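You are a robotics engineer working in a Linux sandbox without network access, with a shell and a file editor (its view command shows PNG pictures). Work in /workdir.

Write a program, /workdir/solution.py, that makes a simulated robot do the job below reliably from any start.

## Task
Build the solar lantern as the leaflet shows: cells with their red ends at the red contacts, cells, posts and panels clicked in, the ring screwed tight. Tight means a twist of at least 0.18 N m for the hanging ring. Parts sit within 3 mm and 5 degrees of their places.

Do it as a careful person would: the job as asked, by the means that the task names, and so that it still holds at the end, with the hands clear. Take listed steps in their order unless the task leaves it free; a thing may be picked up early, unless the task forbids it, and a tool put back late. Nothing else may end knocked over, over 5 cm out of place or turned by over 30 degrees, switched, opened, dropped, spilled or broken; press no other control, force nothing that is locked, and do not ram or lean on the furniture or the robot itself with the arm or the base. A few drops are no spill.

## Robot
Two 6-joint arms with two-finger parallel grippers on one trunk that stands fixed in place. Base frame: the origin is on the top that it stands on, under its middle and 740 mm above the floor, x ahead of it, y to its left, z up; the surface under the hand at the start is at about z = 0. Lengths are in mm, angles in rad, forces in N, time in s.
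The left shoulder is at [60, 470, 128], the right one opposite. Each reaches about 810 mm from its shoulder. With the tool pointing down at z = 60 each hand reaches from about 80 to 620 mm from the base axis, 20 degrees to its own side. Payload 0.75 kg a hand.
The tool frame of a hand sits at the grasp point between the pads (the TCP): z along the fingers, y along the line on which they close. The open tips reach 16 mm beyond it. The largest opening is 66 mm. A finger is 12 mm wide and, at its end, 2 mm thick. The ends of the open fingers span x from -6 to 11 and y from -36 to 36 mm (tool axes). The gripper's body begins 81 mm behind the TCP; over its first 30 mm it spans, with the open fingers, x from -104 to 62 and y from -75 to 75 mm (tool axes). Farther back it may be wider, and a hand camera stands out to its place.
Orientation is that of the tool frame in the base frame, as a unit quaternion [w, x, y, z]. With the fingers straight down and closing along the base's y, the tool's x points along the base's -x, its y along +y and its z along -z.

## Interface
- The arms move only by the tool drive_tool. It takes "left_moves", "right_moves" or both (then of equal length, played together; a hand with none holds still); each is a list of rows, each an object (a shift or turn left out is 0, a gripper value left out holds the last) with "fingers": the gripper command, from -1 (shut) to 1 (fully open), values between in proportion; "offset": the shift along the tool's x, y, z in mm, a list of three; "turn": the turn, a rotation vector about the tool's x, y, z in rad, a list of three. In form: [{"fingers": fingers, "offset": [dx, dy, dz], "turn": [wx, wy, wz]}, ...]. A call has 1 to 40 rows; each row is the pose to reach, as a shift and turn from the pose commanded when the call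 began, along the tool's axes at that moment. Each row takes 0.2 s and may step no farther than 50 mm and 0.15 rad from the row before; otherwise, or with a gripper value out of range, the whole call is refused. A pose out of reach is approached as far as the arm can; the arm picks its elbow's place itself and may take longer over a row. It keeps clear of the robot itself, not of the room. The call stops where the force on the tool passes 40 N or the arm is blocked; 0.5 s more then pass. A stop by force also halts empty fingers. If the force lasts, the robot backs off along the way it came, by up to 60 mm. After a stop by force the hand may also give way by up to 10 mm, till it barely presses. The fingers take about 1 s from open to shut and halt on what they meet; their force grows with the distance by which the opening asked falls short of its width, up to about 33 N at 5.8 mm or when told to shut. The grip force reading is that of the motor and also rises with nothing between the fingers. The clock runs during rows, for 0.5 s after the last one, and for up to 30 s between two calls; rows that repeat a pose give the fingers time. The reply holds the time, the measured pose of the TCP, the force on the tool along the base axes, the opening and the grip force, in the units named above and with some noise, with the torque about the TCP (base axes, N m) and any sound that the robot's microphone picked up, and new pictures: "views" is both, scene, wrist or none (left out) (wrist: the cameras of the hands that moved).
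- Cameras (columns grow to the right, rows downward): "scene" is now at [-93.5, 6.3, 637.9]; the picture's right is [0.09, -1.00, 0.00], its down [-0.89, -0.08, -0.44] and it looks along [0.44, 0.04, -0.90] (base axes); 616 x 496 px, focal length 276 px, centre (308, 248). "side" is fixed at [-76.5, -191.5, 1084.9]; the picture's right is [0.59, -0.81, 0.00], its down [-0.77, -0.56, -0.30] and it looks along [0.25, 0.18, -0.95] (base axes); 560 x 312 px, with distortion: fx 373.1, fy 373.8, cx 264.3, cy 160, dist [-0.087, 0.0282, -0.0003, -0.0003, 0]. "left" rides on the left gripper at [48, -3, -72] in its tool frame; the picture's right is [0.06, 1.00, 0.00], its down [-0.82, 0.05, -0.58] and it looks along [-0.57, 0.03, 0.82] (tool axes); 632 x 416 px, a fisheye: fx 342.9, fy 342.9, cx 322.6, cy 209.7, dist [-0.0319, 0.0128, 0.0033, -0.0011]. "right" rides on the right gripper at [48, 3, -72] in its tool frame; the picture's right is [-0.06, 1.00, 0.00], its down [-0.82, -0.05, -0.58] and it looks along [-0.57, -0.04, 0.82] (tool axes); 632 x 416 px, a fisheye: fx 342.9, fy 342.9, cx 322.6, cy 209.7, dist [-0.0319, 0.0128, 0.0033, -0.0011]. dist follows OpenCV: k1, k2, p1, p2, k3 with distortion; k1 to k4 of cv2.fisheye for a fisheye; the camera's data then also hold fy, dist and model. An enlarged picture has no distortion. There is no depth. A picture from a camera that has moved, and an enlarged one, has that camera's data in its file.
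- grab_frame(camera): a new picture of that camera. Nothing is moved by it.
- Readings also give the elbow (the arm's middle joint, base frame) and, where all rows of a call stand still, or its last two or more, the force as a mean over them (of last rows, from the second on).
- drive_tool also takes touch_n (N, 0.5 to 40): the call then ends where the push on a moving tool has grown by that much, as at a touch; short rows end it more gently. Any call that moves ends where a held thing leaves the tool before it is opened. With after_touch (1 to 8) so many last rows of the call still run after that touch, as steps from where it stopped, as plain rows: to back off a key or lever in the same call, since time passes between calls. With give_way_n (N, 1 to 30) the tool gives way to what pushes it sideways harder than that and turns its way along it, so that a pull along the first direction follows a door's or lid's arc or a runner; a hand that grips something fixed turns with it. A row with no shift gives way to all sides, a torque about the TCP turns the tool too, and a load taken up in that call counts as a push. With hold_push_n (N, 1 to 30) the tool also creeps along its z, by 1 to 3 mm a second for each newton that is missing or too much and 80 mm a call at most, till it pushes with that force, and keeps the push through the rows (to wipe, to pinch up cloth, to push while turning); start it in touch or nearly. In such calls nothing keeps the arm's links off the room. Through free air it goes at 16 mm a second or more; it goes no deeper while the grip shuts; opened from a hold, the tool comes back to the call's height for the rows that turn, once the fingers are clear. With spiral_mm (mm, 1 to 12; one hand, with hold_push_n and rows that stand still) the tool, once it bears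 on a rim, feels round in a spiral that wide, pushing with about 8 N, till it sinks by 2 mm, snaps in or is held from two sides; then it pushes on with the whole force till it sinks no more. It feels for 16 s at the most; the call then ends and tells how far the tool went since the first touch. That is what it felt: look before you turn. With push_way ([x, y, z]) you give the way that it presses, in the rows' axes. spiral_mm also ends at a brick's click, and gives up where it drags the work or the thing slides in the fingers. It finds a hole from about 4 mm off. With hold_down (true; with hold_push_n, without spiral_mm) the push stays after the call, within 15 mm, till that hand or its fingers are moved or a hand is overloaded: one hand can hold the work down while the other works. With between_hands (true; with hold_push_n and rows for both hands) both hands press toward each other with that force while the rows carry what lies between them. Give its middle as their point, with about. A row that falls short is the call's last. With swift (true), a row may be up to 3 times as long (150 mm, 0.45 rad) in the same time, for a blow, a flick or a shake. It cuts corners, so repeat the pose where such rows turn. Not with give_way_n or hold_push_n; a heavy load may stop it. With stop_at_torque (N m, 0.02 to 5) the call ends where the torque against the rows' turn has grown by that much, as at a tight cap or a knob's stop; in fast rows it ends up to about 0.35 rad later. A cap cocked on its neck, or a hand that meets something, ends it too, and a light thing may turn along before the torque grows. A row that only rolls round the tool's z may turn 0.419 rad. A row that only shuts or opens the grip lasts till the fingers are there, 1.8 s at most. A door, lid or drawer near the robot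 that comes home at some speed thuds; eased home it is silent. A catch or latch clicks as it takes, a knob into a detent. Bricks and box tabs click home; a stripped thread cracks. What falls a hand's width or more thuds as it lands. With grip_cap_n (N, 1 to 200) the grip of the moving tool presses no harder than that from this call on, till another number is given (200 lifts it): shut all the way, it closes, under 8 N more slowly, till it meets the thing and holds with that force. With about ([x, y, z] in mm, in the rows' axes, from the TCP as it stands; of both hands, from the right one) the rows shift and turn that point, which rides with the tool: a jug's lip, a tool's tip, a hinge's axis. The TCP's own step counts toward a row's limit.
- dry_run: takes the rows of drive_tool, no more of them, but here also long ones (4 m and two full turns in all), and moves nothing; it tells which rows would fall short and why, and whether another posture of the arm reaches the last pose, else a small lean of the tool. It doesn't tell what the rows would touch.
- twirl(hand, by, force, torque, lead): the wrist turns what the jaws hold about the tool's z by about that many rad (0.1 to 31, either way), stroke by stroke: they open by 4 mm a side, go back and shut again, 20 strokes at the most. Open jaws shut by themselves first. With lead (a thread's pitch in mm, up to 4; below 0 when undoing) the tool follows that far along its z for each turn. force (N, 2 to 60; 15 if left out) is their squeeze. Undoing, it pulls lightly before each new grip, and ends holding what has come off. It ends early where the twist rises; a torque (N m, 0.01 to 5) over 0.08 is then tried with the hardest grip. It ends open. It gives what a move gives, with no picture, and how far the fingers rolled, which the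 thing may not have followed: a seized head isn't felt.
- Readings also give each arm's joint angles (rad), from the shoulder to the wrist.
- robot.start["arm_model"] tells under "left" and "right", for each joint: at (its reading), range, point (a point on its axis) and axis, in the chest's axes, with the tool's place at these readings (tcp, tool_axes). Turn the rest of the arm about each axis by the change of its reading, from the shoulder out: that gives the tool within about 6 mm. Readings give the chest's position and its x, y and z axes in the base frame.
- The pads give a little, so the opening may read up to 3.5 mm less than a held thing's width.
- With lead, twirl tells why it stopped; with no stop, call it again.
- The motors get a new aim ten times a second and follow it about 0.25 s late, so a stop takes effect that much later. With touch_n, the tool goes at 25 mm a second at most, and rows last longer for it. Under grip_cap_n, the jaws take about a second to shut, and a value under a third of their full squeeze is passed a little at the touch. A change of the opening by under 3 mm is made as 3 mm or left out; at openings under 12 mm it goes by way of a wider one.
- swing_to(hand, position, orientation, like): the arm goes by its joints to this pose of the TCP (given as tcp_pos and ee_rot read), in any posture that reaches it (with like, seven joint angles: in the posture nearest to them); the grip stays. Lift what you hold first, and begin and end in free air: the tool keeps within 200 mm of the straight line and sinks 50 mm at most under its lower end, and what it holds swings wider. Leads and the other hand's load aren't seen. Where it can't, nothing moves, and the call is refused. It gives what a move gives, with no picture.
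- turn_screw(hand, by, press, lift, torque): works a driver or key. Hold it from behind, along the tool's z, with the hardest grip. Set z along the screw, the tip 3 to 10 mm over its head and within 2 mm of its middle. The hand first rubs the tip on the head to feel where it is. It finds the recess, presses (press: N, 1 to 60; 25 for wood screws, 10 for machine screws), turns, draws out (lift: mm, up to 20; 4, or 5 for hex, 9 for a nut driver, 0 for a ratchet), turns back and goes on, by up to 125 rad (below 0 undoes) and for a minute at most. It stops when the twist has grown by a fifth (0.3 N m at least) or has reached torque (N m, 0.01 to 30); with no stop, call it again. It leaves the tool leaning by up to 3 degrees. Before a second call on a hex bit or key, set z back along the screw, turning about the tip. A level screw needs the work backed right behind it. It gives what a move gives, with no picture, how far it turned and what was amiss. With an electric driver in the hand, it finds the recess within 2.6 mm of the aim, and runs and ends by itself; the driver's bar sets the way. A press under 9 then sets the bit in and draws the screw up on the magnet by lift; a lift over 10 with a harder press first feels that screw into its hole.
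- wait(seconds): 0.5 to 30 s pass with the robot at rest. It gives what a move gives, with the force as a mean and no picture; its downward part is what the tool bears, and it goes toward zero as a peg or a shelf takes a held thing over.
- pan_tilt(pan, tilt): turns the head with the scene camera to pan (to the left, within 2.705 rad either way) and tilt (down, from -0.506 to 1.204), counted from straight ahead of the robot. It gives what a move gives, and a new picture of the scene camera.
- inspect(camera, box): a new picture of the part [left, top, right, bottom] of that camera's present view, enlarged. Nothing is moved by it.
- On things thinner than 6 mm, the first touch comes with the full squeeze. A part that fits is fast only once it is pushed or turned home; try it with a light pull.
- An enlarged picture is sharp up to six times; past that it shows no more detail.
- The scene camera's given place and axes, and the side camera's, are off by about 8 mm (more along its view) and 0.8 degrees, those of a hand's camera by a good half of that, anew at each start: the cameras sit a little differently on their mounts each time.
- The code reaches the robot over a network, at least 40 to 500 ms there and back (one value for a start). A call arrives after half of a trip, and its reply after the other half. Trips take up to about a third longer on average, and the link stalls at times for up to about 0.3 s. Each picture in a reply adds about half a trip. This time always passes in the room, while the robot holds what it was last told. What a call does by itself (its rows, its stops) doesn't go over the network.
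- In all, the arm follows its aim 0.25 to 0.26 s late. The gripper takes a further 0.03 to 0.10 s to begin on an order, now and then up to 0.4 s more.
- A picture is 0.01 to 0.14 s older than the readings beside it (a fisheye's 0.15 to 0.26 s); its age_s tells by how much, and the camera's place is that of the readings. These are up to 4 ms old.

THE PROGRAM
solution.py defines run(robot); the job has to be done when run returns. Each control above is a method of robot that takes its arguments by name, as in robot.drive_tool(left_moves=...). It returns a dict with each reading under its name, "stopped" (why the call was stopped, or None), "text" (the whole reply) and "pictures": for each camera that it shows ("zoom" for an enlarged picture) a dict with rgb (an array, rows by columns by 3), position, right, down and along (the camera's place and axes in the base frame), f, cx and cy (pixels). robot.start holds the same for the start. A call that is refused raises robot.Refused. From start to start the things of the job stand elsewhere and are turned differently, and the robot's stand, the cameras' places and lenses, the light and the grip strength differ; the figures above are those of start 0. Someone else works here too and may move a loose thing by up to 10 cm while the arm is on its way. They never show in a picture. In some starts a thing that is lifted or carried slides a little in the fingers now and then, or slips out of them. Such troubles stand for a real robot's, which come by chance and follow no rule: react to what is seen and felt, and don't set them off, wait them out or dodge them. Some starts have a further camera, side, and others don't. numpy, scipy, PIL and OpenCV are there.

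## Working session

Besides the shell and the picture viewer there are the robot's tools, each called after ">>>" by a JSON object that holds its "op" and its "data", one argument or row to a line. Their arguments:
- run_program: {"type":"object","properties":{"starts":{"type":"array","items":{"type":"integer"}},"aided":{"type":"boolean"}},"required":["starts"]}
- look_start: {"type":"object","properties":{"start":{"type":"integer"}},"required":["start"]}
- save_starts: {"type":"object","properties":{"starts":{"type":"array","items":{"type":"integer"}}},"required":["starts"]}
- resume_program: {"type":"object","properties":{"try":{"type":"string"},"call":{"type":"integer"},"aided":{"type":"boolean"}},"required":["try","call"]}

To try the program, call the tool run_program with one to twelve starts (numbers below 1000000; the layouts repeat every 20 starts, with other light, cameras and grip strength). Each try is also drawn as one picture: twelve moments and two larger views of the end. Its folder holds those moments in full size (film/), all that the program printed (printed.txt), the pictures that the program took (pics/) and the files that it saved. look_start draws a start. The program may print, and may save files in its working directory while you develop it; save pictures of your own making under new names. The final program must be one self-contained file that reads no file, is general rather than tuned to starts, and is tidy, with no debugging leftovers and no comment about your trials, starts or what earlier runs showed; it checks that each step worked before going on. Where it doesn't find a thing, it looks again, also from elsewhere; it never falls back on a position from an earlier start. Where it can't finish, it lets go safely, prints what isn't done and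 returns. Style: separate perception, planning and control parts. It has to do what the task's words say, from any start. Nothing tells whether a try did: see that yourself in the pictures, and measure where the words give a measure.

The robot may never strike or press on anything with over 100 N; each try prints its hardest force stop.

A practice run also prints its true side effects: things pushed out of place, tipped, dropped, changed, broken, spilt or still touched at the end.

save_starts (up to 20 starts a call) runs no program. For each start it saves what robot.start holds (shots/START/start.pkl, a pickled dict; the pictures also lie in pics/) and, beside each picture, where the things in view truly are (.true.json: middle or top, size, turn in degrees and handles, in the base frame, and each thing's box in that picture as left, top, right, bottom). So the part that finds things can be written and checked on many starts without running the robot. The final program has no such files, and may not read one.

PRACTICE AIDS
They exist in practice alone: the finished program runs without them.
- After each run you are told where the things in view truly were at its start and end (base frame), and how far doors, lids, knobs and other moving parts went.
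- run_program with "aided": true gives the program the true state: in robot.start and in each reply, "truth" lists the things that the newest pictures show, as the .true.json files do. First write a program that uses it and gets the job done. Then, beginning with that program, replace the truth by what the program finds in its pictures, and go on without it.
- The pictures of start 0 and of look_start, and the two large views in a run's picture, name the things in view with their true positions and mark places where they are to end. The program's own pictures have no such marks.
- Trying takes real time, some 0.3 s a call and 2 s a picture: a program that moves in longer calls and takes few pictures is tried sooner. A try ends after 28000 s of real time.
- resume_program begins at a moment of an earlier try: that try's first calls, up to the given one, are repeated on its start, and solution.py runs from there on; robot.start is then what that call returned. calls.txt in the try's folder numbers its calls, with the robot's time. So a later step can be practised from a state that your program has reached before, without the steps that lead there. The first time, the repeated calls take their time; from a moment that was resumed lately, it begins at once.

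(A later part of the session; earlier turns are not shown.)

```bash
cd /workdir; ls -la . src ds runs; cat src/a_geom.py
```

```text
.:
total 56
drwxr-xr-x  9 agent agent 4096 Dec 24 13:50 .
drwxr-xr-x 22 root  root  4096 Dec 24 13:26 ..
-rw-r--r--  1 agent agent 3341 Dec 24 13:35 base0.py
-rw-r--r--  1 agent agent 4020 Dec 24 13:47 dev.py
drwxr-xr-x  2 agent agent 4096 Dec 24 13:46 ds
-rw-r--r--  1 agent agent  524 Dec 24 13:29 mont.py
drwxr-xr-x  2 agent agent 4096 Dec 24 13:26 pics
drwxr-xr-x 10 agent agent 4096 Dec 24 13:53 runs
drwxr-xr-x 22 agent agent 4096 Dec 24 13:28 shots
-rw-r--r--  1 agent agent 4052 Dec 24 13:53 solution.py
drwxr-xr-x  2 agent agent 4096 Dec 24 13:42 src
drwxr-xr-x  3 agent agent 4096 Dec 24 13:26 start0
drwxr-xr-x  2 agent agent 4096 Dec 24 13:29 v

ds:
total 99856
drwxr-xr-x 2 agent agent     4096 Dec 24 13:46 .
drwxr-xr-x 9 agent agent     4096 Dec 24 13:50 ..
-rw-r--r-- 1 agent agent   409213 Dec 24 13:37 baseA.png
-rw-r--r-- 1 agent agent   310028 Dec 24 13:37 baseA_full.png
-rw-r--r-- 1 agent agent   442137 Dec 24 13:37 baseB.png
-rw-r--r-- 1 agent agent   327063 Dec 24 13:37 baseB_full.png
-rw-r--r-- 1 agent agent   447331 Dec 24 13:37 baseC.png
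-rw-r--r-- 1 agent agent   334812 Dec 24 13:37 baseC_full.png
-rw-r--r-- 1 agent agent   431259 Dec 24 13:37 baseD.png
-rw-r--r-- 1 agent agent   327641 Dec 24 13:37 baseD_full.png
-rw-r--r-- 1 agent agent   536600 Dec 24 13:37 baseE.png
-rw-r--r-- 1 agent agent   396308 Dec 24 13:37 baseE_full.png
-rw-r--r-- 1 agent agent   566631 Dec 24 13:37 baseF.png
-rw-r--r-- 1 agent agent   400985 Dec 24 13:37 baseF_full.png
-rw-r--r-- 1 agent agent     4251 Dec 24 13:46 cams.pkl
-rw-r--r-- 1 agent agent   524382 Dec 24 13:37 cellA.png
-rw-r--r-- 1 agent agent   379935 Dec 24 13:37 cellA_full.png
-rw-r--r-- 1 agent agent   533601 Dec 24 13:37 cellB.png
-rw-r--r-- 1 agent agent   380999 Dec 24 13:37 cellB_full.png
-rw-r--r-- 1 agent agent   399440 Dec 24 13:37 colA.png
-rw-r--r-- 1 agent agent   309146 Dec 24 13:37 colA_full.png
-rw-r--r-- 1 agent agent   397010 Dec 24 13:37 colB.png
-rw-r--r-- 1 agent agent   306144 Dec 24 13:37 colB_full.png
-rw-r--r-- 1 agent agent   400567 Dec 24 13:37 coneA.png
-rw-r--r-- 1 agent agent   312440 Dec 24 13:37 coneA_full.png
-rw-r--r-- 1 agent agent   407794 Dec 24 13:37 coneB.png
-rw-r--r-- 1 agent agent   308516 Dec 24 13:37 coneB_full.png
-rw-r--r-- 1 agent agent   412405 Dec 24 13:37 deckA.png
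-rw-r--r-- 1 agent agent   310929 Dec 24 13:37 deckA_full.png
-rw-r--r-- 1 agent agent   445949 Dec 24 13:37 deckB.png
-rw-r--r-- 1 agent agent   320761 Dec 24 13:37 deckB_full.png
-rw-r--r-- 1 agent agent   587429 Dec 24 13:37 g0.png
-rw-r--r-- 1 agent agent   423021 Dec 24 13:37 g0_full.png
-rw-r--r-- 1 agent agent   329548 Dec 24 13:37 g0_own.png
-rw-r--r-- 1 agent agent   579670 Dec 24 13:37 g1.png
-rw-r--r-- 1 agent agent   417196 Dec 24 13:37 g1_full.png
-rw-r--r-- 1 agent agent   328923 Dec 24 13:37 g1_own.png
-rw-r--r-- 1 agent agent   582851 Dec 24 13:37 g2.png
-rw-r--r-- 1 agent agent   422427 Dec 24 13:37 g2_full.png
-rw-r--r-- 1 agent agent   301705 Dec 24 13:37 g2_own.png
-rw-r--r-- 1 agent agent   577248 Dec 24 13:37 g3.png
-rw-r--r-- 1 agent agent   414187 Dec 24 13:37 g3_full.png
-rw-r--r-- 1 agent agent   319271 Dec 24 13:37 g3_own.png
-rw-r--r-- 1 agent agent   584492 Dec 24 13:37 g4.png
-rw-r--r-- 1 agent agent   422456 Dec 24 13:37 g4_full.png
-rw-r--r-- 1 agent agent   333995 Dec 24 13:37 g4_own.png
-rw-r--r-- 1 agent agent 72151574 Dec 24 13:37 idx.pkl
-rw-r--r-- 1 agent agent   419743 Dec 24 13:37 panA.png
-rw-r--r-- 1 agent agent   308593 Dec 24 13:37 panA_full.png
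-rw-r--r-- 1 agent agent   411340 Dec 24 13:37 panB.png
-rw-r--r-- 1 agent agent   294285 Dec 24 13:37 panB_full.png
-rw-r--r-- 1 agent agent   570855 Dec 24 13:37 paneA.png
-rw-r--r-- 1 agent agent   387713 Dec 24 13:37 paneA_full.png
-rw-r--r-- 1 agent agent   548007 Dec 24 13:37 paneB.png
-rw-r--r-- 1 agent agent   391026 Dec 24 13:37 paneB_full.png
-rw-r--r-- 1 agent agent   520941 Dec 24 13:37 postA.png
-rw-r--r-- 1 agent agent   386588 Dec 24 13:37 postA_full.png
-rw-r--r-- 1 agent agent   546796 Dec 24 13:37 postB.png
-rw-r--r-- 1 agent agent   400482 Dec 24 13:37 postB_full.png
-rw-r--r-- 1 agent agent   530079 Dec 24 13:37 postC.png
-rw-r--r-- 1 agent agent   391272 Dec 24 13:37 postC_full.png
-rw-r--r-- 1 agent agent   399684 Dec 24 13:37 ringA.png
-rw-r--r-- 1 agent agent   307334 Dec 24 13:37 ringA_full.png
-rw-r--r-- 1 agent agent   400484 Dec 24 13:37 ringB.png
-rw-r--r-- 1 agent agent   312839 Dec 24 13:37 ringB_full.png
-rw-r--r-- 1 agent agent   409904 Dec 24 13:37 rodtip.png
-rw-r--r-- 1 agent agent   331852 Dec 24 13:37 rodtip_full.png
-rw-r--r-- 1 agent agent   410251 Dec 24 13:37 roofA.png
-rw-r--r-- 1 agent agent   309158 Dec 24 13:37 roofA_full.png
-rw-r--r-- 1 agent agent   454000 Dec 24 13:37 roofB.png
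-rw-r--r-- 1 agent agent   328853 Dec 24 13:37 roofB_full.png
-rw-r--r-- 1 agent agent   328301 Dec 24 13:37 scene_base.png
-rw-r--r-- 1 agent agent   358427 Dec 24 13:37 scene_l1.png
-rw-r--r-- 1 agent agent   360132 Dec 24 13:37 scene_l2.png
-rw-r--r-- 1 agent agent   349907 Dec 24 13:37 scene_r1.png
-rw-r--r-- 1 agent agent   349983 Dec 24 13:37 scene_r2.png
-rw-r--r-- 1 agent agent   397454 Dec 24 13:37 sealA.png
-rw-r--r-- 1 agent agent   310124 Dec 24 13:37 sealA_full.png

runs:
total 40
drwxr-xr-x 10 agent agent 4096 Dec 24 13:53 .
drwxr-xr-x  9 agent agent 4096 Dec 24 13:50 ..
drwxr-xr-x  4 agent agent 4096 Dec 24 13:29 002_start4
drwxr-xr-x  4 agent agent 4096 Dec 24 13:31 003_start4
drwxr-xr-x  4 agent agent 4096 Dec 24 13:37 004_start4
drwxr-xr-x  4 agent agent 4096 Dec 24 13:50 005_start23
drwxr-xr-x  4 agent agent 4096 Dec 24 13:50 005_start4
drwxr-xr-x  4 agent agent 4096 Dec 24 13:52 006_start23
drwxr-xr-x  4 agent agent 4096 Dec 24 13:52 006_start4
drwxr-xr-x  4 agent agent 4096 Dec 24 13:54 007_start4

src:
total 44
drwxr-xr-x 2 agent agent  4096 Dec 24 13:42 .
drwxr-xr-x 9 agent agent  4096 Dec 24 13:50 ..
-rw-r--r-- 1 agent agent  6885 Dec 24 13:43 a_geom.py
-rw-r--r-- 1 agent agent  6280 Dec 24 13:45 b_kit.py
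-rw-r--r-- 1 agent agent 16433 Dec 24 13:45 c_track.py
import copy

import cv2
import numpy as np
from scipy.spatial.transform import Rotation

# ---------------------------------------------------------------- geometry


def rot(vector):
    return cv2.Rodrigues(np.array(vector, float))[0]


def rot_x(degrees):
    return rot([np.radians(degrees), 0, 0])


def rot_y(degrees):
    return rot([0, np.radians(degrees), 0])


def rot_z(degrees):
    return rot([0, 0, np.radians(degrees)])


def rotvec(matrix):
    return Rotation.from_matrix(matrix).as_rotvec()


def unit(v):
    v = np.asarray(v, float)
    return v / (np.linalg.norm(v, axis=-1, keepdims=True) + 1e-12)


def wrap(degrees, period=360.0):
    return (degrees + period / 2) % period - period / 2


class Pose:
    """A rigid placement: a @ b chains two of them, a(points) maps points."""

    def __init__(self, p=(0, 0, 0), R=None):
        self.p = np.array(p, float)
        self.R = np.eye(3) if R is None else np.array(R, float)

    def __matmul__(self, other):
        return Pose(self.R @ other.p + self.p, self.R @ other.R)

    def __call__(self, points):
        return np.asarray(points, float) @ self.R.T + self.p

    def inv(self):
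        return Pose(-self.R.T @ self.p, self.R.T)

    def shifted(self, shift):
        return Pose(self.p + shift, self.R)

    def raised(self, height):
        return self.shifted([0, 0, height])

    def nudged(self, twist):
        return self @ Pose(twist[:3], rot(twist[3:]))

    def twist_to(self, other):
        step = self.inv() @ other
        return np.r_[step.p, rotvec(step.R)]

    def toward(self, other, share):
        return self.nudged(self.twist_to(other) * share)

    @property
    def yaw(self):
        return np.degrees(np.arctan2(self.R[1, 0], self.R[0, 0]))

    @property
    def lean(self):
        return np.degrees(np.arccos(np.clip(self.R[2, 2], -1, 1)))


def flat(x, y, z=0.0, yaw=0.0):
    return Pose([x, y, z], rot_z(yaw))


def gap(a, b):
    """Distance in mm and angle in degrees between two poses."""
    twist = a.twist_to(b)
    return np.linalg.norm(twist[:3]), np.degrees(np.linalg.norm(twist[3:]))


class Solid:
    """A convex solid lofted between two outlines with equally many corners."""

    def __init__(self, lower, upper, paint, smooth=False, rims=(True, True), seen=True):
        n = len(lower)
        self.vertices = np.vstack([lower, upper]).astype(float)
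        self.paint = paint
        lower, upper = self.vertices[:n], self.vertices[n:]
        nxt = np.roll(np.arange(n), -1)
        caps = [np.cross(ring - ring[0], ring[nxt] - ring[0]).sum(0) for ring in (lower, upper)]
        normals = unit(np.vstack([np.cross(upper[nxt] - lower, upper - lower[nxt])] + caps))
        anchors = np.vstack([lower, lower[:1], upper[:1]])
        outward = ((anchors - self.vertices.mean(0)) * normals).sum(1) > 0
        self.normals = np.where(outward[:, None], normals, -normals)
        self.offsets = (self.vertices @ self.normals.T).max(0)
        edges = []
        for i in range(n if seen else 0):
            edges.append((i, i + n, i, (i - 1) % n, smooth))
            if rims[0]:
                edges.append((i, nxt[i], i, n, False))
            if rims[1]:
                edges.append((i + n, nxt[i] + n, i, n + 1, False))
        self.edges = np.array(edges, int).reshape(-1, 5)


def oblong(xs, ys, z):
    (x0, x1), (y0, y1) = sorted(xs), sorted(ys)
    return np.array([[x0, y0, z], [x1, y0, z], [x1, y1, z], [x0, y1, z]], float)


def circle(radius, z, corners=32):
    a = np.arange(corners) * 2 * np.pi / corners
    return np.c_[radius * np.cos(a), radius * np.sin(a), np.full(corners, float(z))]


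def block(xs, ys, zs, paint, at=Pose(), **options):
    return Solid(at(oblong(xs, ys, zs[0])), at(oblong(xs, ys, zs[1])), paint, **options)


def drum(radius, zs, paint, top_radius=None, at=Pose(), corners=32, **options):
    upper = circle(radius if top_radius is None else top_radius, zs[1], corners)
    return Solid(at(circle(radius, zs[0], corners)), at(upper), paint, smooth=True, **options)


def both(half):
    return -half, half


class Shape:
    """The solids of one rigid thing, packed into arrays."""

    def __init__(self, solids):
        self.solids = solids
        first_vertex = np.cumsum([0] + [len(s.vertices) for s in solids])
        self.first_face = np.cumsum([0] + [len(s.normals) for s in solids])[:-1]
        self.vertices = np.vstack([s.vertices for s in solids])
        self.normals = np.vstack([s.normals for s in solids])
        self.offsets = np.concatenate([s.offsets for s in solids])
        self.edges = np.vstack([s.edges + [v, v, f, f, 0]
                                for s, v, f in zip(solids, first_vertex, self.first_face)])
        self.centre = (self.vertices.min(0) + self.vertices.max(0)) / 2
        self.radius = np.linalg.norm(self.vertices - self.centre, axis=1).max()

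    def cast(self, origin, rays):
        """Distance, surface normal and solid of the first hit of each ray."""
        count = len(rays)
        depth, normal, which = np.full(count, np.inf), np.zeros((count, 3)), np.zeros(count, int)
        to_centre = self.centre - origin
        near = np.flatnonzero(np.linalg.norm(np.cross(rays, to_centre), axis=1) < self.radius)
        if len(near):
            slope = (self.normals @ rays[near].T).astype(np.float32)
            slope[np.abs(slope) < 1e-9] = 1e-9
            reach = (self.offsets - self.normals @ origin).astype(np.float32)[:, None] / slope
            entering = np.where(slope < 0, reach, -np.inf)
            enter = np.maximum.reduceat(entering, self.first_face)
            leave = np.minimum.reduceat(np.where(slope > 0, reach, np.inf), self.first_face)
            enter = np.where((enter < leave) & (enter > 0), enter, np.inf)
            depth[near], which[near] = enter.min(0), enter.argmin(0)
            normal[near] = self.normals[(entering == enter.min(0)).argmax(0)]
        return depth, normal, which

    def clearance(self, points):
        """A lower bound of each point's distance from the shape; negative inside."""
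        beyond = self.normals @ points.T - self.offsets[:, None]
        return np.maximum.reduceat(beyond, self.first_face).min(0)


class Body:
    """A frame in a tree of frames, with or without a shape."""

    def __init__(self, name, shape=None, local=None, parent=None):
        self.name, self.shape, self.parent = name, shape, parent
        self.local = local or Pose()

    @property
    def pose(self):
        return self.local if self.parent is None else self.parent.pose @ self.local

    def place(self, pose):
        self.local = pose if self.parent is None else self.parent.pose.inv() @ pose

    def attach(self, parent):
        pose = self.pose
        self.parent = parent
        self.place(pose)

    def chain(self):
        return [self] + (self.parent.chain() if self.parent else [])
```

```bash
cd /workdir; cat src/b_kit.py; cat src/c_track.py
```

```text
# ---------------------------------------------------------------- the kit's parts and the gripper

# Red, green, blue of a face turned up, and how freely its look may vary.
PAINTS = {
    "table": (135, 140, 142, 1.0), "room": (140, 140, 135, 2.5), "tray": (85, 97, 108, 1.0),
    "green": (60, 152, 82, 1.3), "white": (208, 213, 212, 1.0), "hole": (95, 98, 98, 1.4),
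    "yellow": (220, 208, 25, 1.2), "ochre": (130, 120, 15, 1.4), "gold": (205, 170, 40, 1.2),
    "red": (205, 50, 48, 1.2), "teal": (55, 165, 170, 1.2), "black": (42, 42, 41, 1.0),
    "frost": (235, 243, 243, 1.2), "cream": (205, 200, 185, 1.2), "grey": (150, 158, 156, 1.2),
    "mirror": (175, 175, 172, 1.3), "steel": (150, 155, 152, 2.0), "thread": (205, 203, 203, 1.6),
    "rust": (170, 75, 50, 1.8), "solar": (62, 55, 72, 1.6), "groove": (22, 22, 22, 1.0),
}
D = dict(bh=27, bw=3, bt=2, bc=25, bf=4, cx=33, ct=2, cx2=33.7, ch=20, cc=18, ph=19, pc=17, pw=1.5, pt=0.7, rt=147,
         dt=22, db=14, dhr=13, dht=36, dx=45, dy=35, dw=4.8, dr=3.6,
         rb=12, rtop=18, rhr=13, rht=31, fx=46, fy0=15, fy1=44, fw=1.5, fh=2, rr2=3.6,
         colr=11.5, colh=5, gz0=13, gz1=58, gw=2, go=12.3, coner=23, coneb=8, coneh=3.7, sealr=10.7, sealh=5,
         pcore=3, pg=2.2, pg2=3.2, pz=91, pcz=91, pfoot=8, cred=24.5, cend=32, cr=9,
         sl=44, sw=14, st=4, sz=18, nr=11, nh=14, tR=13, tr=4.5, tz=33,
         f0=-3.5, f1=7.5, fs0=.36, fs1=.36, ft=2, fs=.42, fi=.03, fz=16)


def taper(lower, upper, paint, **options):
    return Solid(oblong(*lower), oblong(*upper), paint, **options)


def spot(radius, z, paint):
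    return drum(radius, (z, z + 0.05), paint, corners=20, rims=(False, True))


def base_shape():
    d = D
    solids = [block(both(56), both(46), (0, d['bf']), "green")]
    for s in (-1, 1):
        ends, sides = (s * 56, s * (56 - d['bw'])), (s * 46, s * (46 - d['bw']))
        solids += [block(ends, both(46), (0, d['bc']), "green"), block(both(56), sides, (0, d['bc']), "green"),
                   taper((ends, both(46), d['bc']), ((s * 56, s * (56 - d['bt'])), both(46), d['bh']), "green"),
                   taper((both(56), sides, d['bc']), (both(56), (s * 46, s * (46 - d['bt'])), d['bh']), "green")]
        for y in (-21, 21):
            xs, ys = (s * d['cx'], s * (d['cx'] + d['ct'])), (y - 7, y + 7)
            solids += [block(xs, ys, (d['bf'], d['cc']), "rust" if s > 0 else "green"),
                       taper((xs, ys, d['cc']), ((s * d['cx2'], xs[1]), ys, d['ch']), "red" if s > 0 else "frost")]
            for u in (-1, 1):
                solids.append(block((s * 23, s * 25), (y + u * (11 - d['pw']), y + u * 12.5), (d['bf'], d['ph']), "green"))
    solids += [drum(3, (3, d['rt']), "steel", corners=16, rims=(False, False)),
               drum(3, (d['rt'], 159.8), "thread", corners=16, rims=(False, False)),
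               drum(3, (159.8, 161), "thread", 2, corners=16, rims=(False, True)),
               block(both(11), (-48, -46), (9, 19), "black", seen=False)]
    return Shape(solids)


def deck_shape():
    d = D
    solids = [block(both(56), both(46), (d['db'], d['dt']), "white"), drum(d['dhr'], (d['dt'], d['dht']), "white"),
              spot(d['dr'], d['dht'], "hole")]
    for s in (-1, 1):
        for t in (-1, 1):
            solids.append(block(s * d['dx'] + np.array(both(d['dw'])), t * d['dy'] + np.array(both(d['dw'])),
                                (d['dt'], d['dt'] + .05), "hole", rims=(False, True)))
    return Shape(solids)


def roof_shape():
    d = D
    solids = [block(both(60), both(50), (d['rb'], d['rtop']), "yellow"), drum(d['rhr'], (d['rtop'], d['rht']), "yellow"),
              spot(d['rr2'], d['rht'], "ochre")]
    zs = d['rtop'], d['rtop'] + d['fh']
    for s in (-1, 1):
        solids += [block(both(d['fx']), (s * d['fy0'], s * (d['fy0'] - d['fw'])), zs, "yellow"),
                   block(both(d['fx']), (s * d['fy1'], s * (d['fy1'] + d['fw'])), zs, "yellow")]
        for t in (-1, 1):
            solids.append(block((t * d['fx'], t * (d['fx'] + d['fw'])), (s * d['fy0'], s * d['fy1']), zs, "yellow"))
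    return Shape(solids)


def column_shape():
    d = D
    solids = [drum(d['colr'], (8, 64), "grey"), spot(d['colh'], 64, "hole")]
    solids += [block((10, d['go']), both(d['gw']), (d['gz0'], d['gz1']), "gold", at=flat(0, 0, 0, a)) for a in range(0, 360, 45)]
    return Shape(solids)


def cone_shape():
    return Shape([drum(D['coner'], (D['coneb'], 21.9), "tray", rims=(False, False)), drum(D['coner'], (21.9, 22), "mirror", rims=(False, True)), spot(D['coneh'], 22, "black")])


def seal_shape():
    return Shape([drum(D['sealr'], (8, 16), "red"), spot(D['sealh'], 16, "rust")])


def post_shape():
    d = D
    solids = [block(both(d['pcore']), both(d['pcore']), (d['pfoot'], d['pcz']), "groove"), block(both(4), both(4), (0, d['pfoot']), "black")]
    for s in (-1, 1):
        for t in (-1, 1):
            rib = (s * d['pg'], s * 6), (t * d['pg'], t * 6)
            solids += [block(*rib, (d['pfoot'], d['pz']), "black"),
                       taper((*rib, d['pz']), ((s * d['pg2'], s * 6), (t * d['pg2'], t * 6), 93), "black")]
    return Shape(solids)


def pane_shape(half):
    return Shape([block(both(half), both(1.5), (0, 83), "frost")])


def cell_shape():
    d = D
    lying = Pose(R=rot_y(90))
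    return Shape([drum(d['cr'], (-32.5, d['cred']), "teal", at=lying), drum(d['cr'], (d['cred'], d['cend']), "red", at=lying)])


def panel_shape():
    d = D
    return Shape([block(both(d['sl']), both(d['sw']), (d['sz'] - d['st'], d['sz']), "solar")])


def ring_shape():
    d = D
    section = circle(d['tr'], 0, 12) @ rot_x(0).T + [d['tR'], 0, 0]
    turns = [section @ rot_y(a).T + [0, 0, d['tz']] for a in np.linspace(0, 360, 19)]
    solids = [Solid(a, b, "black", smooth=True, rims=(False, False)) for a, b in zip(turns, turns[1:])]
    return Shape(solids + [drum(d['nr'], (8, 8 + d['nh']), "black")])


def finger_shape(side):
    d = D
    def section(s):
        return oblong((d['f0'] - d['fs0'] * s, d['f1'] + d['fs1'] * s), (side * d['fi'] * s, side * (d['ft'] + d['fs'] * s)), d['fz'] - s)
    return Shape([Solid(section(0), section(52), "black", rims=(True, False)),
                  block((-27, 31), (side * 2, side * 27), (-36, -58), "black", seen=False)])


# ---------------------------------------------------------------- perception: fitting shapes to pictures

OPPONENT = np.array([[1 / 3, 1 / 3, 1 / 3], [1.3, -1.3, 0], [-0.65, -0.65, 1.3]]).T


def tone(rgb):
    """Log brightness and two log colour ratios."""
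    return np.log(np.maximum(rgb, 0) + 25.0) @ OPPONENT


class View:
    """A picture and the frame of the camera that took it."""

    def __init__(self, picture, camera):
        self.camera = camera
        self.rgb = picture["rgb"]
        self.height, self.width = self.rgb.shape[:2]
        self.f = float(picture["f"])
        self.centre = np.array([picture["cx"], picture["cy"]]) - 0.5
        self.dist = np.array(picture["dist"]) if picture.get("model") == "fisheye" else None
        self.smooth = cv2.GaussianBlur(self.rgb.astype(np.float32), (0, 0), 0.7)
        self.source, self.halved = self, None

    def coarser(self, level):
        """The same view at 1 / 2 ** level of its size."""
        if level == 0:
            return self
        if self.halved is None:
            half = self.halved = copy.copy(self)
            half.smooth = cv2.pyrDown(self.smooth)
            half.height, half.width = half.smooth.shape[:2]
            half.f, half.centre = self.f / 2, self.centre / 2
        return self.halved.coarser(level - 1)

    def project(self, points):
        return self.project_local(self.camera.pose.inv()(np.atleast_2d(points)))

    def project_local(self, points):
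        if self.dist is None:
            return points[:, :2] / np.maximum(points[:, 2:], 1.0) * self.f + self.centre
        off_axis = np.hypot(points[:, 0], points[:, 1]) + 1e-9
        angle = np.arctan2(off_axis, points[:, 2])
        bent = angle * np.polyval(np.r_[self.dist[::-1], 1], np.minimum(angle, 1.4) ** 2)
        return points[:, :2] * (bent / off_axis * self.f)[:, None] + self.centre

    def rays(self, pixels):
        xy = (np.atleast_2d(pixels) - self.centre) / self.f
        if self.dist is None:
            return unit(np.c_[xy, np.ones(len(xy))]) @ self.camera.pose.R.T
        bent = np.hypot(xy[:, 0], xy[:, 1]) + 1e-9
        angle = bent
        for _ in range(6):
            angle = bent / np.polyval(np.r_[self.dist[::-1], 1], angle ** 2)
        return np.c_[xy * (np.sin(angle) / bent)[:, None], np.cos(angle)] @ self.camera.pose.R.T

    def on_level(self, pixels, z):
        """Where the rays through these pixels meet the level z."""
        rays, eye = self.rays(pixels), self.camera.pose.p
        return eye + rays * ((z - eye[2]) / rays[:, 2:])

    def inside(self, pixels, margin=0):
        return ((pixels >= margin) & (pixels < [self.width - 1 - margin, self.height - 1 - margin])).all(-1)

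    def colours(self, pixels):
        grid = np.asarray(pixels, np.float32).reshape(len(pixels), -1, 2)
        return cv2.remap(self.smooth, grid, None, cv2.INTER_LINEAR, borderMode=cv2.BORDER_REPLICATE)


def cast(bodies, eye, rays):
    """What each ray meets first: its distance, expected tone, the tone's spread and the body."""
    depth = np.where(rays[:, 2] < -0.05, eye[2] / np.maximum(-rays[:, 2], 0.05), np.inf)
    depth[depth > 600 + eye[2]] = np.inf
    paint = np.where(np.isfinite(depth)[:, None], PAINTS["table"], PAINTS["room"]).astype(float)
    upward, met = np.ones(len(rays)), np.full(len(rays), -1)
    for index, body in enumerate(bodies):
        pose = body.pose
        reach, normal, solid = body.shape.cast(pose.inv()(eye), rays @ pose.R)
        first = reach < depth
        if first.any():
            depth[first], met[first] = reach[first], index
            upward[first] = normal[first] @ pose.R[2]
            paint[first] = np.array([PAINTS[s.paint] for s in body.shape.solids])[solid[first]]
    shade = 0.66 + 0.34 * np.maximum(upward, -0.3)
    return depth, tone(paint[:, :3] * shade[:, None]), paint[:, 3], met


class Outline:
    """Points on the edges of one body that a view should show, with the contrast expected there."""

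    def __init__(self, view, body, others, spacing=5.0):
        self.view, self.body = view, body
        shape, pose, eye = body.shape, body.pose, view.camera.pose.p
        facing = shape.normals @ pose.inv()(eye) > shape.offsets
        one, two = facing[shape.edges[:, 2]], facing[shape.edges[:, 3]]
        edges = shape.edges[np.where(shape.edges[:, 4], one != two, one | two)]
        corners = view.project(pose(shape.vertices))
        lengths = np.minimum(np.linalg.norm(corners[edges[:, 0]] - corners[edges[:, 1]], axis=1), 900)
        ends = np.cumsum(np.r_[0, lengths])
        marks = np.arange(spacing / 2, ends[-1], spacing)
        index = np.searchsorted(ends, marks, side="right") - 1
        self.ends, self.share = edges[index, :2], ((marks - ends[index]) / lengths[index])[:, None]
        start, finish = shape.vertices[self.ends[:, 0]], shape.vertices[self.ends[:, 1]]
        self.points = start + (finish - start) * self.share
        self.pixels = view.project(pose(self.points))
        along = unit(view.project(pose(self.points + 0.1 * unit(finish - start))) - self.pixels)
        self.normals = along[:, ::-1] * [1, -1]
        self.keep(view.inside(self.pixels, 4) & (view.camera.pose.inv()(pose(self.points))[:, 2] > 10))

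        bodies = [body] + [b for b in others if b is not body]
        sight = pose(self.points) - eye
        self.depth = np.linalg.norm(sight, axis=1)
        self.keep(cast(bodies, eye, unit(sight))[0] > self.depth - 0.7)
        sides = [cast(bodies, eye, view.rays(self.pixels + self.normals * step)) for step in (-1.2, 1.2)]
        self.tones = np.stack([side[1] for side in sides], 1)
        self.spread = np.stack([side[2] for side in sides], 1)
        self.contrast = self.tones[:, 1] - self.tones[:, 0]
        clear = np.linalg.norm(self.contrast, axis=1) > 0.09
        clear |= (self.spread.max(1) > 1.5) & (sides[0][3] != sides[1][3])
        for depth, _, _, met in sides:
            clear &= (met == 0) | (depth > self.depth - 4)
        self.keep(clear)

    def __len__(self):
        return len(self.points)

    def keep(self, mask):
        for name, value in list(vars(self).items()):
            if isinstance(value, np.ndarray):
                setattr(self, name, value[mask])

    def search(self, reach):
        """Find the likeliest edges of the picture across each point, up to reach pixels away."""
        steps = np.arange(-reach - 3, reach + 4)
        line = self.pixels[:, None] + self.normals[:, None] * steps[:, None]
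        along = (self.normals[:, ::-1] * [1, -1])[:, None]
        profile = sum(self.view.colours(line + along * shift) for shift in (-1.5, 0, 1.5)) / 3
        steep = np.linalg.norm((profile[:, 2:] - profile[:, :-2]) @ OPPONENT, axis=2)
        left, middle, right = steep[:, 1:-3], steep[:, 2:-2], steep[:, 3:-1]
        offsets = steps[3:-3] + 0.5 * (right - left) / np.maximum(2 * middle - left - right, 1e-3)
        tones = tone(profile)
        before, after = tones[:, 1:-5], tones[:, 5:-1]
        change = after - before
        size = np.linalg.norm(change, axis=2)
        wanted = np.linalg.norm(self.contrast, axis=1)[:, None]
        agree = (change * unit(self.contrast)[:, None]).sum(2) / (size + 1e-9)
        unsure = (self.spread.max(1) > 1.5)[:, None] & (wanted < 0.45)
        agree = np.where(unsure, np.maximum(np.abs(agree), 0.7), agree)
        worth = np.clip((agree - 0.3) / 0.55, 0, 1) * np.clip(size / (0.05 + 0.25 * wanted), 0, 1) ** 2
        for side, seen in enumerate((before, after)):
            miss = (seen - self.tones[:, side, None]) / (self.spread[:, side, None, None] * [0.55, 0.65, 0.6])
            worth = worth / (1 + (miss ** 2).sum(2) ** 2 / 4)
        worth *= (middle > left) & (middle >= right) & (middle > 2.5) & self.view.inside(line[:, 3:-3], 2)
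        best = np.argsort(-worth, axis=1)[:, :4]
        self.worth = np.take_along_axis(worth, best, 1)
        self.offsets = np.take_along_axis(offsets, best, 1)

    def match(self, sigma):
        """How far each point lies from its edge, and how much that counts."""
        moved = ((self.view.project(self.body.pose(self.points)) - self.pixels) * self.normals).sum(1)
        miss = self.offsets - moved[:, None]
        weight = self.worth * np.exp(-0.5 * (miss / sigma) ** 2)
        total = weight.sum(1)
        return (weight * miss).sum(1) / (total + 1e-12), total / (total + 0.15)

    def jacobian(self, nodes, normals=None):
        """Pixels across the edge for each twist of each free frame."""
        normals = self.normals if normals is None else normals
        world = self.body.pose(self.points)
        here = self.view.project(world)
        slope = np.stack([((self.view.project(world + 0.05 * axis) - here) * normals).sum(1) / 0.05
                          for axis in np.eye(3)], 1)
        carriers, holders = self.body.chain(), self.view.camera.chain()
        J = np.zeros((len(world), 6 * len(nodes)))
        for i, node in enumerate(nodes):
            sign = (node in carriers) - (node in holders)
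            if sign:
                pose = node.pose
                J[:, 6 * i:6 * i + 6] = sign * np.c_[slope @ pose.R, np.cross(world - pose.p, slope) @ pose.R]
        return J

    def noise(self):
        """Pixel error of one point, widened since neighbours err together."""
        return 2.5 * np.hypot(0.4, 0.1 * self.view.f / self.depth)

    def trust(self):
        """Bold edges count more than faint creases."""
        return np.clip(np.linalg.norm(self.contrast, axis=1) / 0.5, 0.3, 1.3)

    def support(self):
        """The share of the points that lie on a fitting edge."""
        if not len(self):
            return 0.0
        tolerance = np.hypot(1.0, 0.3 * self.view.f / self.depth)[:, None]
        return float(np.average(self.match(tolerance)[1] > 0.5, weights=self.trust()))


def spread(xy=0.0, z=0.0, lean=0.0, yaw=0.0):
    """Standard deviations (mm, degrees) of a frame along and about its own axes."""
    return np.r_[np.ones(2) * xy, z, np.radians(np.r_[np.ones(2) * lean, yaw])] + 1e-5


class Fit:
    """Moves free frames so that the shapes' edges fall on the pictures' edges."""

    def __init__(self, free, others):
        self.nodes = list(free)
        self.others = others
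        self.priors = [node.local for node in self.nodes]
        self.stiffness = 1 / np.concatenate([free[node] for node in self.nodes]) ** 2
        self.outlines = []
        self.covariance = np.diag(1 / self.stiffness)

    def state(self):
        return [node.local for node in self.nodes]

    def restore(self, state):
        for node, local in zip(self.nodes, state):
            node.local = local

    def drift(self):
        return np.concatenate([prior.twist_to(node.local) for prior, node in zip(self.priors, self.nodes)])

    def step(self, rows):
        H, g = np.diag(self.stiffness), -self.stiffness * self.drift()
        for J, miss, weight in rows:
            H += J.T @ (J * weight[:, None])
            g += J.T @ (miss * weight)
        self.covariance = np.linalg.inv(H)
        for node, twist in zip(self.nodes, (self.covariance @ g).reshape(-1, 6)):
            node.local = node.local.nudged(twist)

    def trace(self, sights, spacing):
        outlines = [Outline(view, body, self.others, spacing) for view, bodies in sights for body in bodies]
        return [outline for outline in outlines if len(outline)]

    def refine(self, sights, play=1.0, finest=True):
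        """sights pairs each view with the bodies to fit in it; play is how far off they may be, in mm."""
        passes = [play / 2 ** i for i in range(8) if i == 0 or play / 2 ** i > 0.45]
        for error in passes[:None if finest else 3]:
            self.outlines, reaches = [], []
            for view, bodies in sights:
                for body in bodies:
                    pixels = error * view.f / np.linalg.norm(body.pose(body.shape.centre) - view.camera.pose.p)
                    level = int(np.clip(np.ceil(np.log2(pixels / 6)), 0, 3))
                    for outline in self.trace([(view.coarser(level), [body])], 3.0 if level else 4.5):
                        reaches.append(int(np.clip(1.5 * pixels / 2 ** level + 1, 3, 14)))
                        outline.search(reaches[-1])
                        self.outlines.append(outline)
            jacobians = [outline.jacobian(self.nodes) for outline in self.outlines]
            for share in np.linspace(1, 0, 7):
                rows = []
                for outline, J, reach in zip(self.outlines, jacobians, reaches):
                    sigma = 0.9 * (reach / 1.8) ** share
                    miss, weight = outline.match(sigma)
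                    rows.append((J, miss, weight * outline.trust() / (outline.noise() ** 2 + sigma ** 2)))
                self.step(rows)
        return self

    def support(self, body=None, view=None):
        """Share and number of the traced points that the pictures bear out."""
        chosen = [o for o in self.outlines if body in (None, o.body) and view in (None, o.view.source)]
        found = sum(o.support() * len(o) for o in chosen)
        return found / max(1, sum(map(len, chosen))), found

    def shifts(self, view, bodies, reach, count):
        """Slide the bodies' outline over the picture: its best shifts and their scores."""
        scale = max(1.0, reach / 26)
        outlines = self.trace([(view, bodies)], 2.5 * scale + 3)
        if sum(map(len, outlines)) < 8:
            return outlines, []
        small = cv2.resize(view.smooth, None, fx=1 / scale, fy=1 / scale, interpolation=cv2.INTER_AREA)
        tones = cv2.GaussianBlur(tone(small).astype(np.float32), (0, 0), 0.8)
        slopes = np.dstack([cv2.Sobel(tones, cv2.CV_32F, *order) / 3 for order in ((1, 0), (0, 1))])
        r = int(np.ceil(reach / scale))
        slopes = np.pad(slopes, ((r, r + 2), (r, r + 2), (0, 0)))
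        score = np.zeros((2 * r + 1, 2 * r + 1), np.float32)
        for o in outlines:
            wanted = np.linalg.norm(o.contrast, axis=1)
            filters = (o.normals[:, :, None] * unit(o.contrast)[:, None]).reshape(-1, 6).astype(np.float32)
            for (u, v), mix, size in zip(np.round((o.pixels + 0.5) / scale - 0.5).astype(int), filters, wanted):
                window = slopes[v:v + 2 * r + 1, u:u + 2 * r + 1]
                score += np.clip(window @ mix / (0.04 + 0.35 * size), -0.2, 1) * min(1.0, 0.3 + size)
        score /= sum(map(len, outlines)) + 10
        rows, columns = np.nonzero(score == cv2.dilate(score, np.ones((5, 5), np.uint8)))
        best = np.argsort(-score[rows, columns])[:count]
        return outlines, [(score[rows[i], columns[i]], (np.array([columns[i], rows[i]]) - r) * scale) for i in best]

    def follow(self, outlines, shift):
        """Move the free frames so that the outlines shift by so many pixels."""
        count = sum(map(len, outlines))
        for _ in range(3):
            rows = []
            for o in outlines:
                miss = o.pixels + shift - o.view.project(o.body.pose(o.points))
                for axis in range(2):
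                    J = o.jacobian(self.nodes, np.tile(np.eye(2)[axis], (len(o), 1)))
                    rows.append((J, miss[:, axis], np.full(len(o), 1.0 / count)))
            self.step(rows)

    def acquire(self, view, bodies, reach, variants=(), tries=3, play=5.0):
        """Search widely. Each variant is a frame and a twist to try on it first."""
        start, found = self.state(), []
        for node, twist in [(self.nodes[0], np.zeros(6))] + list(variants):
            self.restore(start)
            node.local = node.local.nudged(twist)
            outlines, peaks = self.shifts(view, bodies, reach, 2)
            found += [(score, shift, outlines, self.state()) for score, shift in peaks]
        best, priors = (-1, start), self.priors
        for _, shift, outlines, state in sorted(found, key=lambda entry: -entry[0])[:tries]:
            self.restore(state)
            self.priors = state
            self.follow(outlines, shift)
            self.priors = priors
            self.refine([(view, bodies)], play, finest=False)
            share, count = self.support()
            merit = share * np.sqrt(count) * np.exp(-0.01 * (self.stiffness * self.drift() ** 2).sum())
            if merit > best[0]:
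                best = merit, self.state()
        self.restore(best[1])
        return self.refine([(view, bodies)])
```

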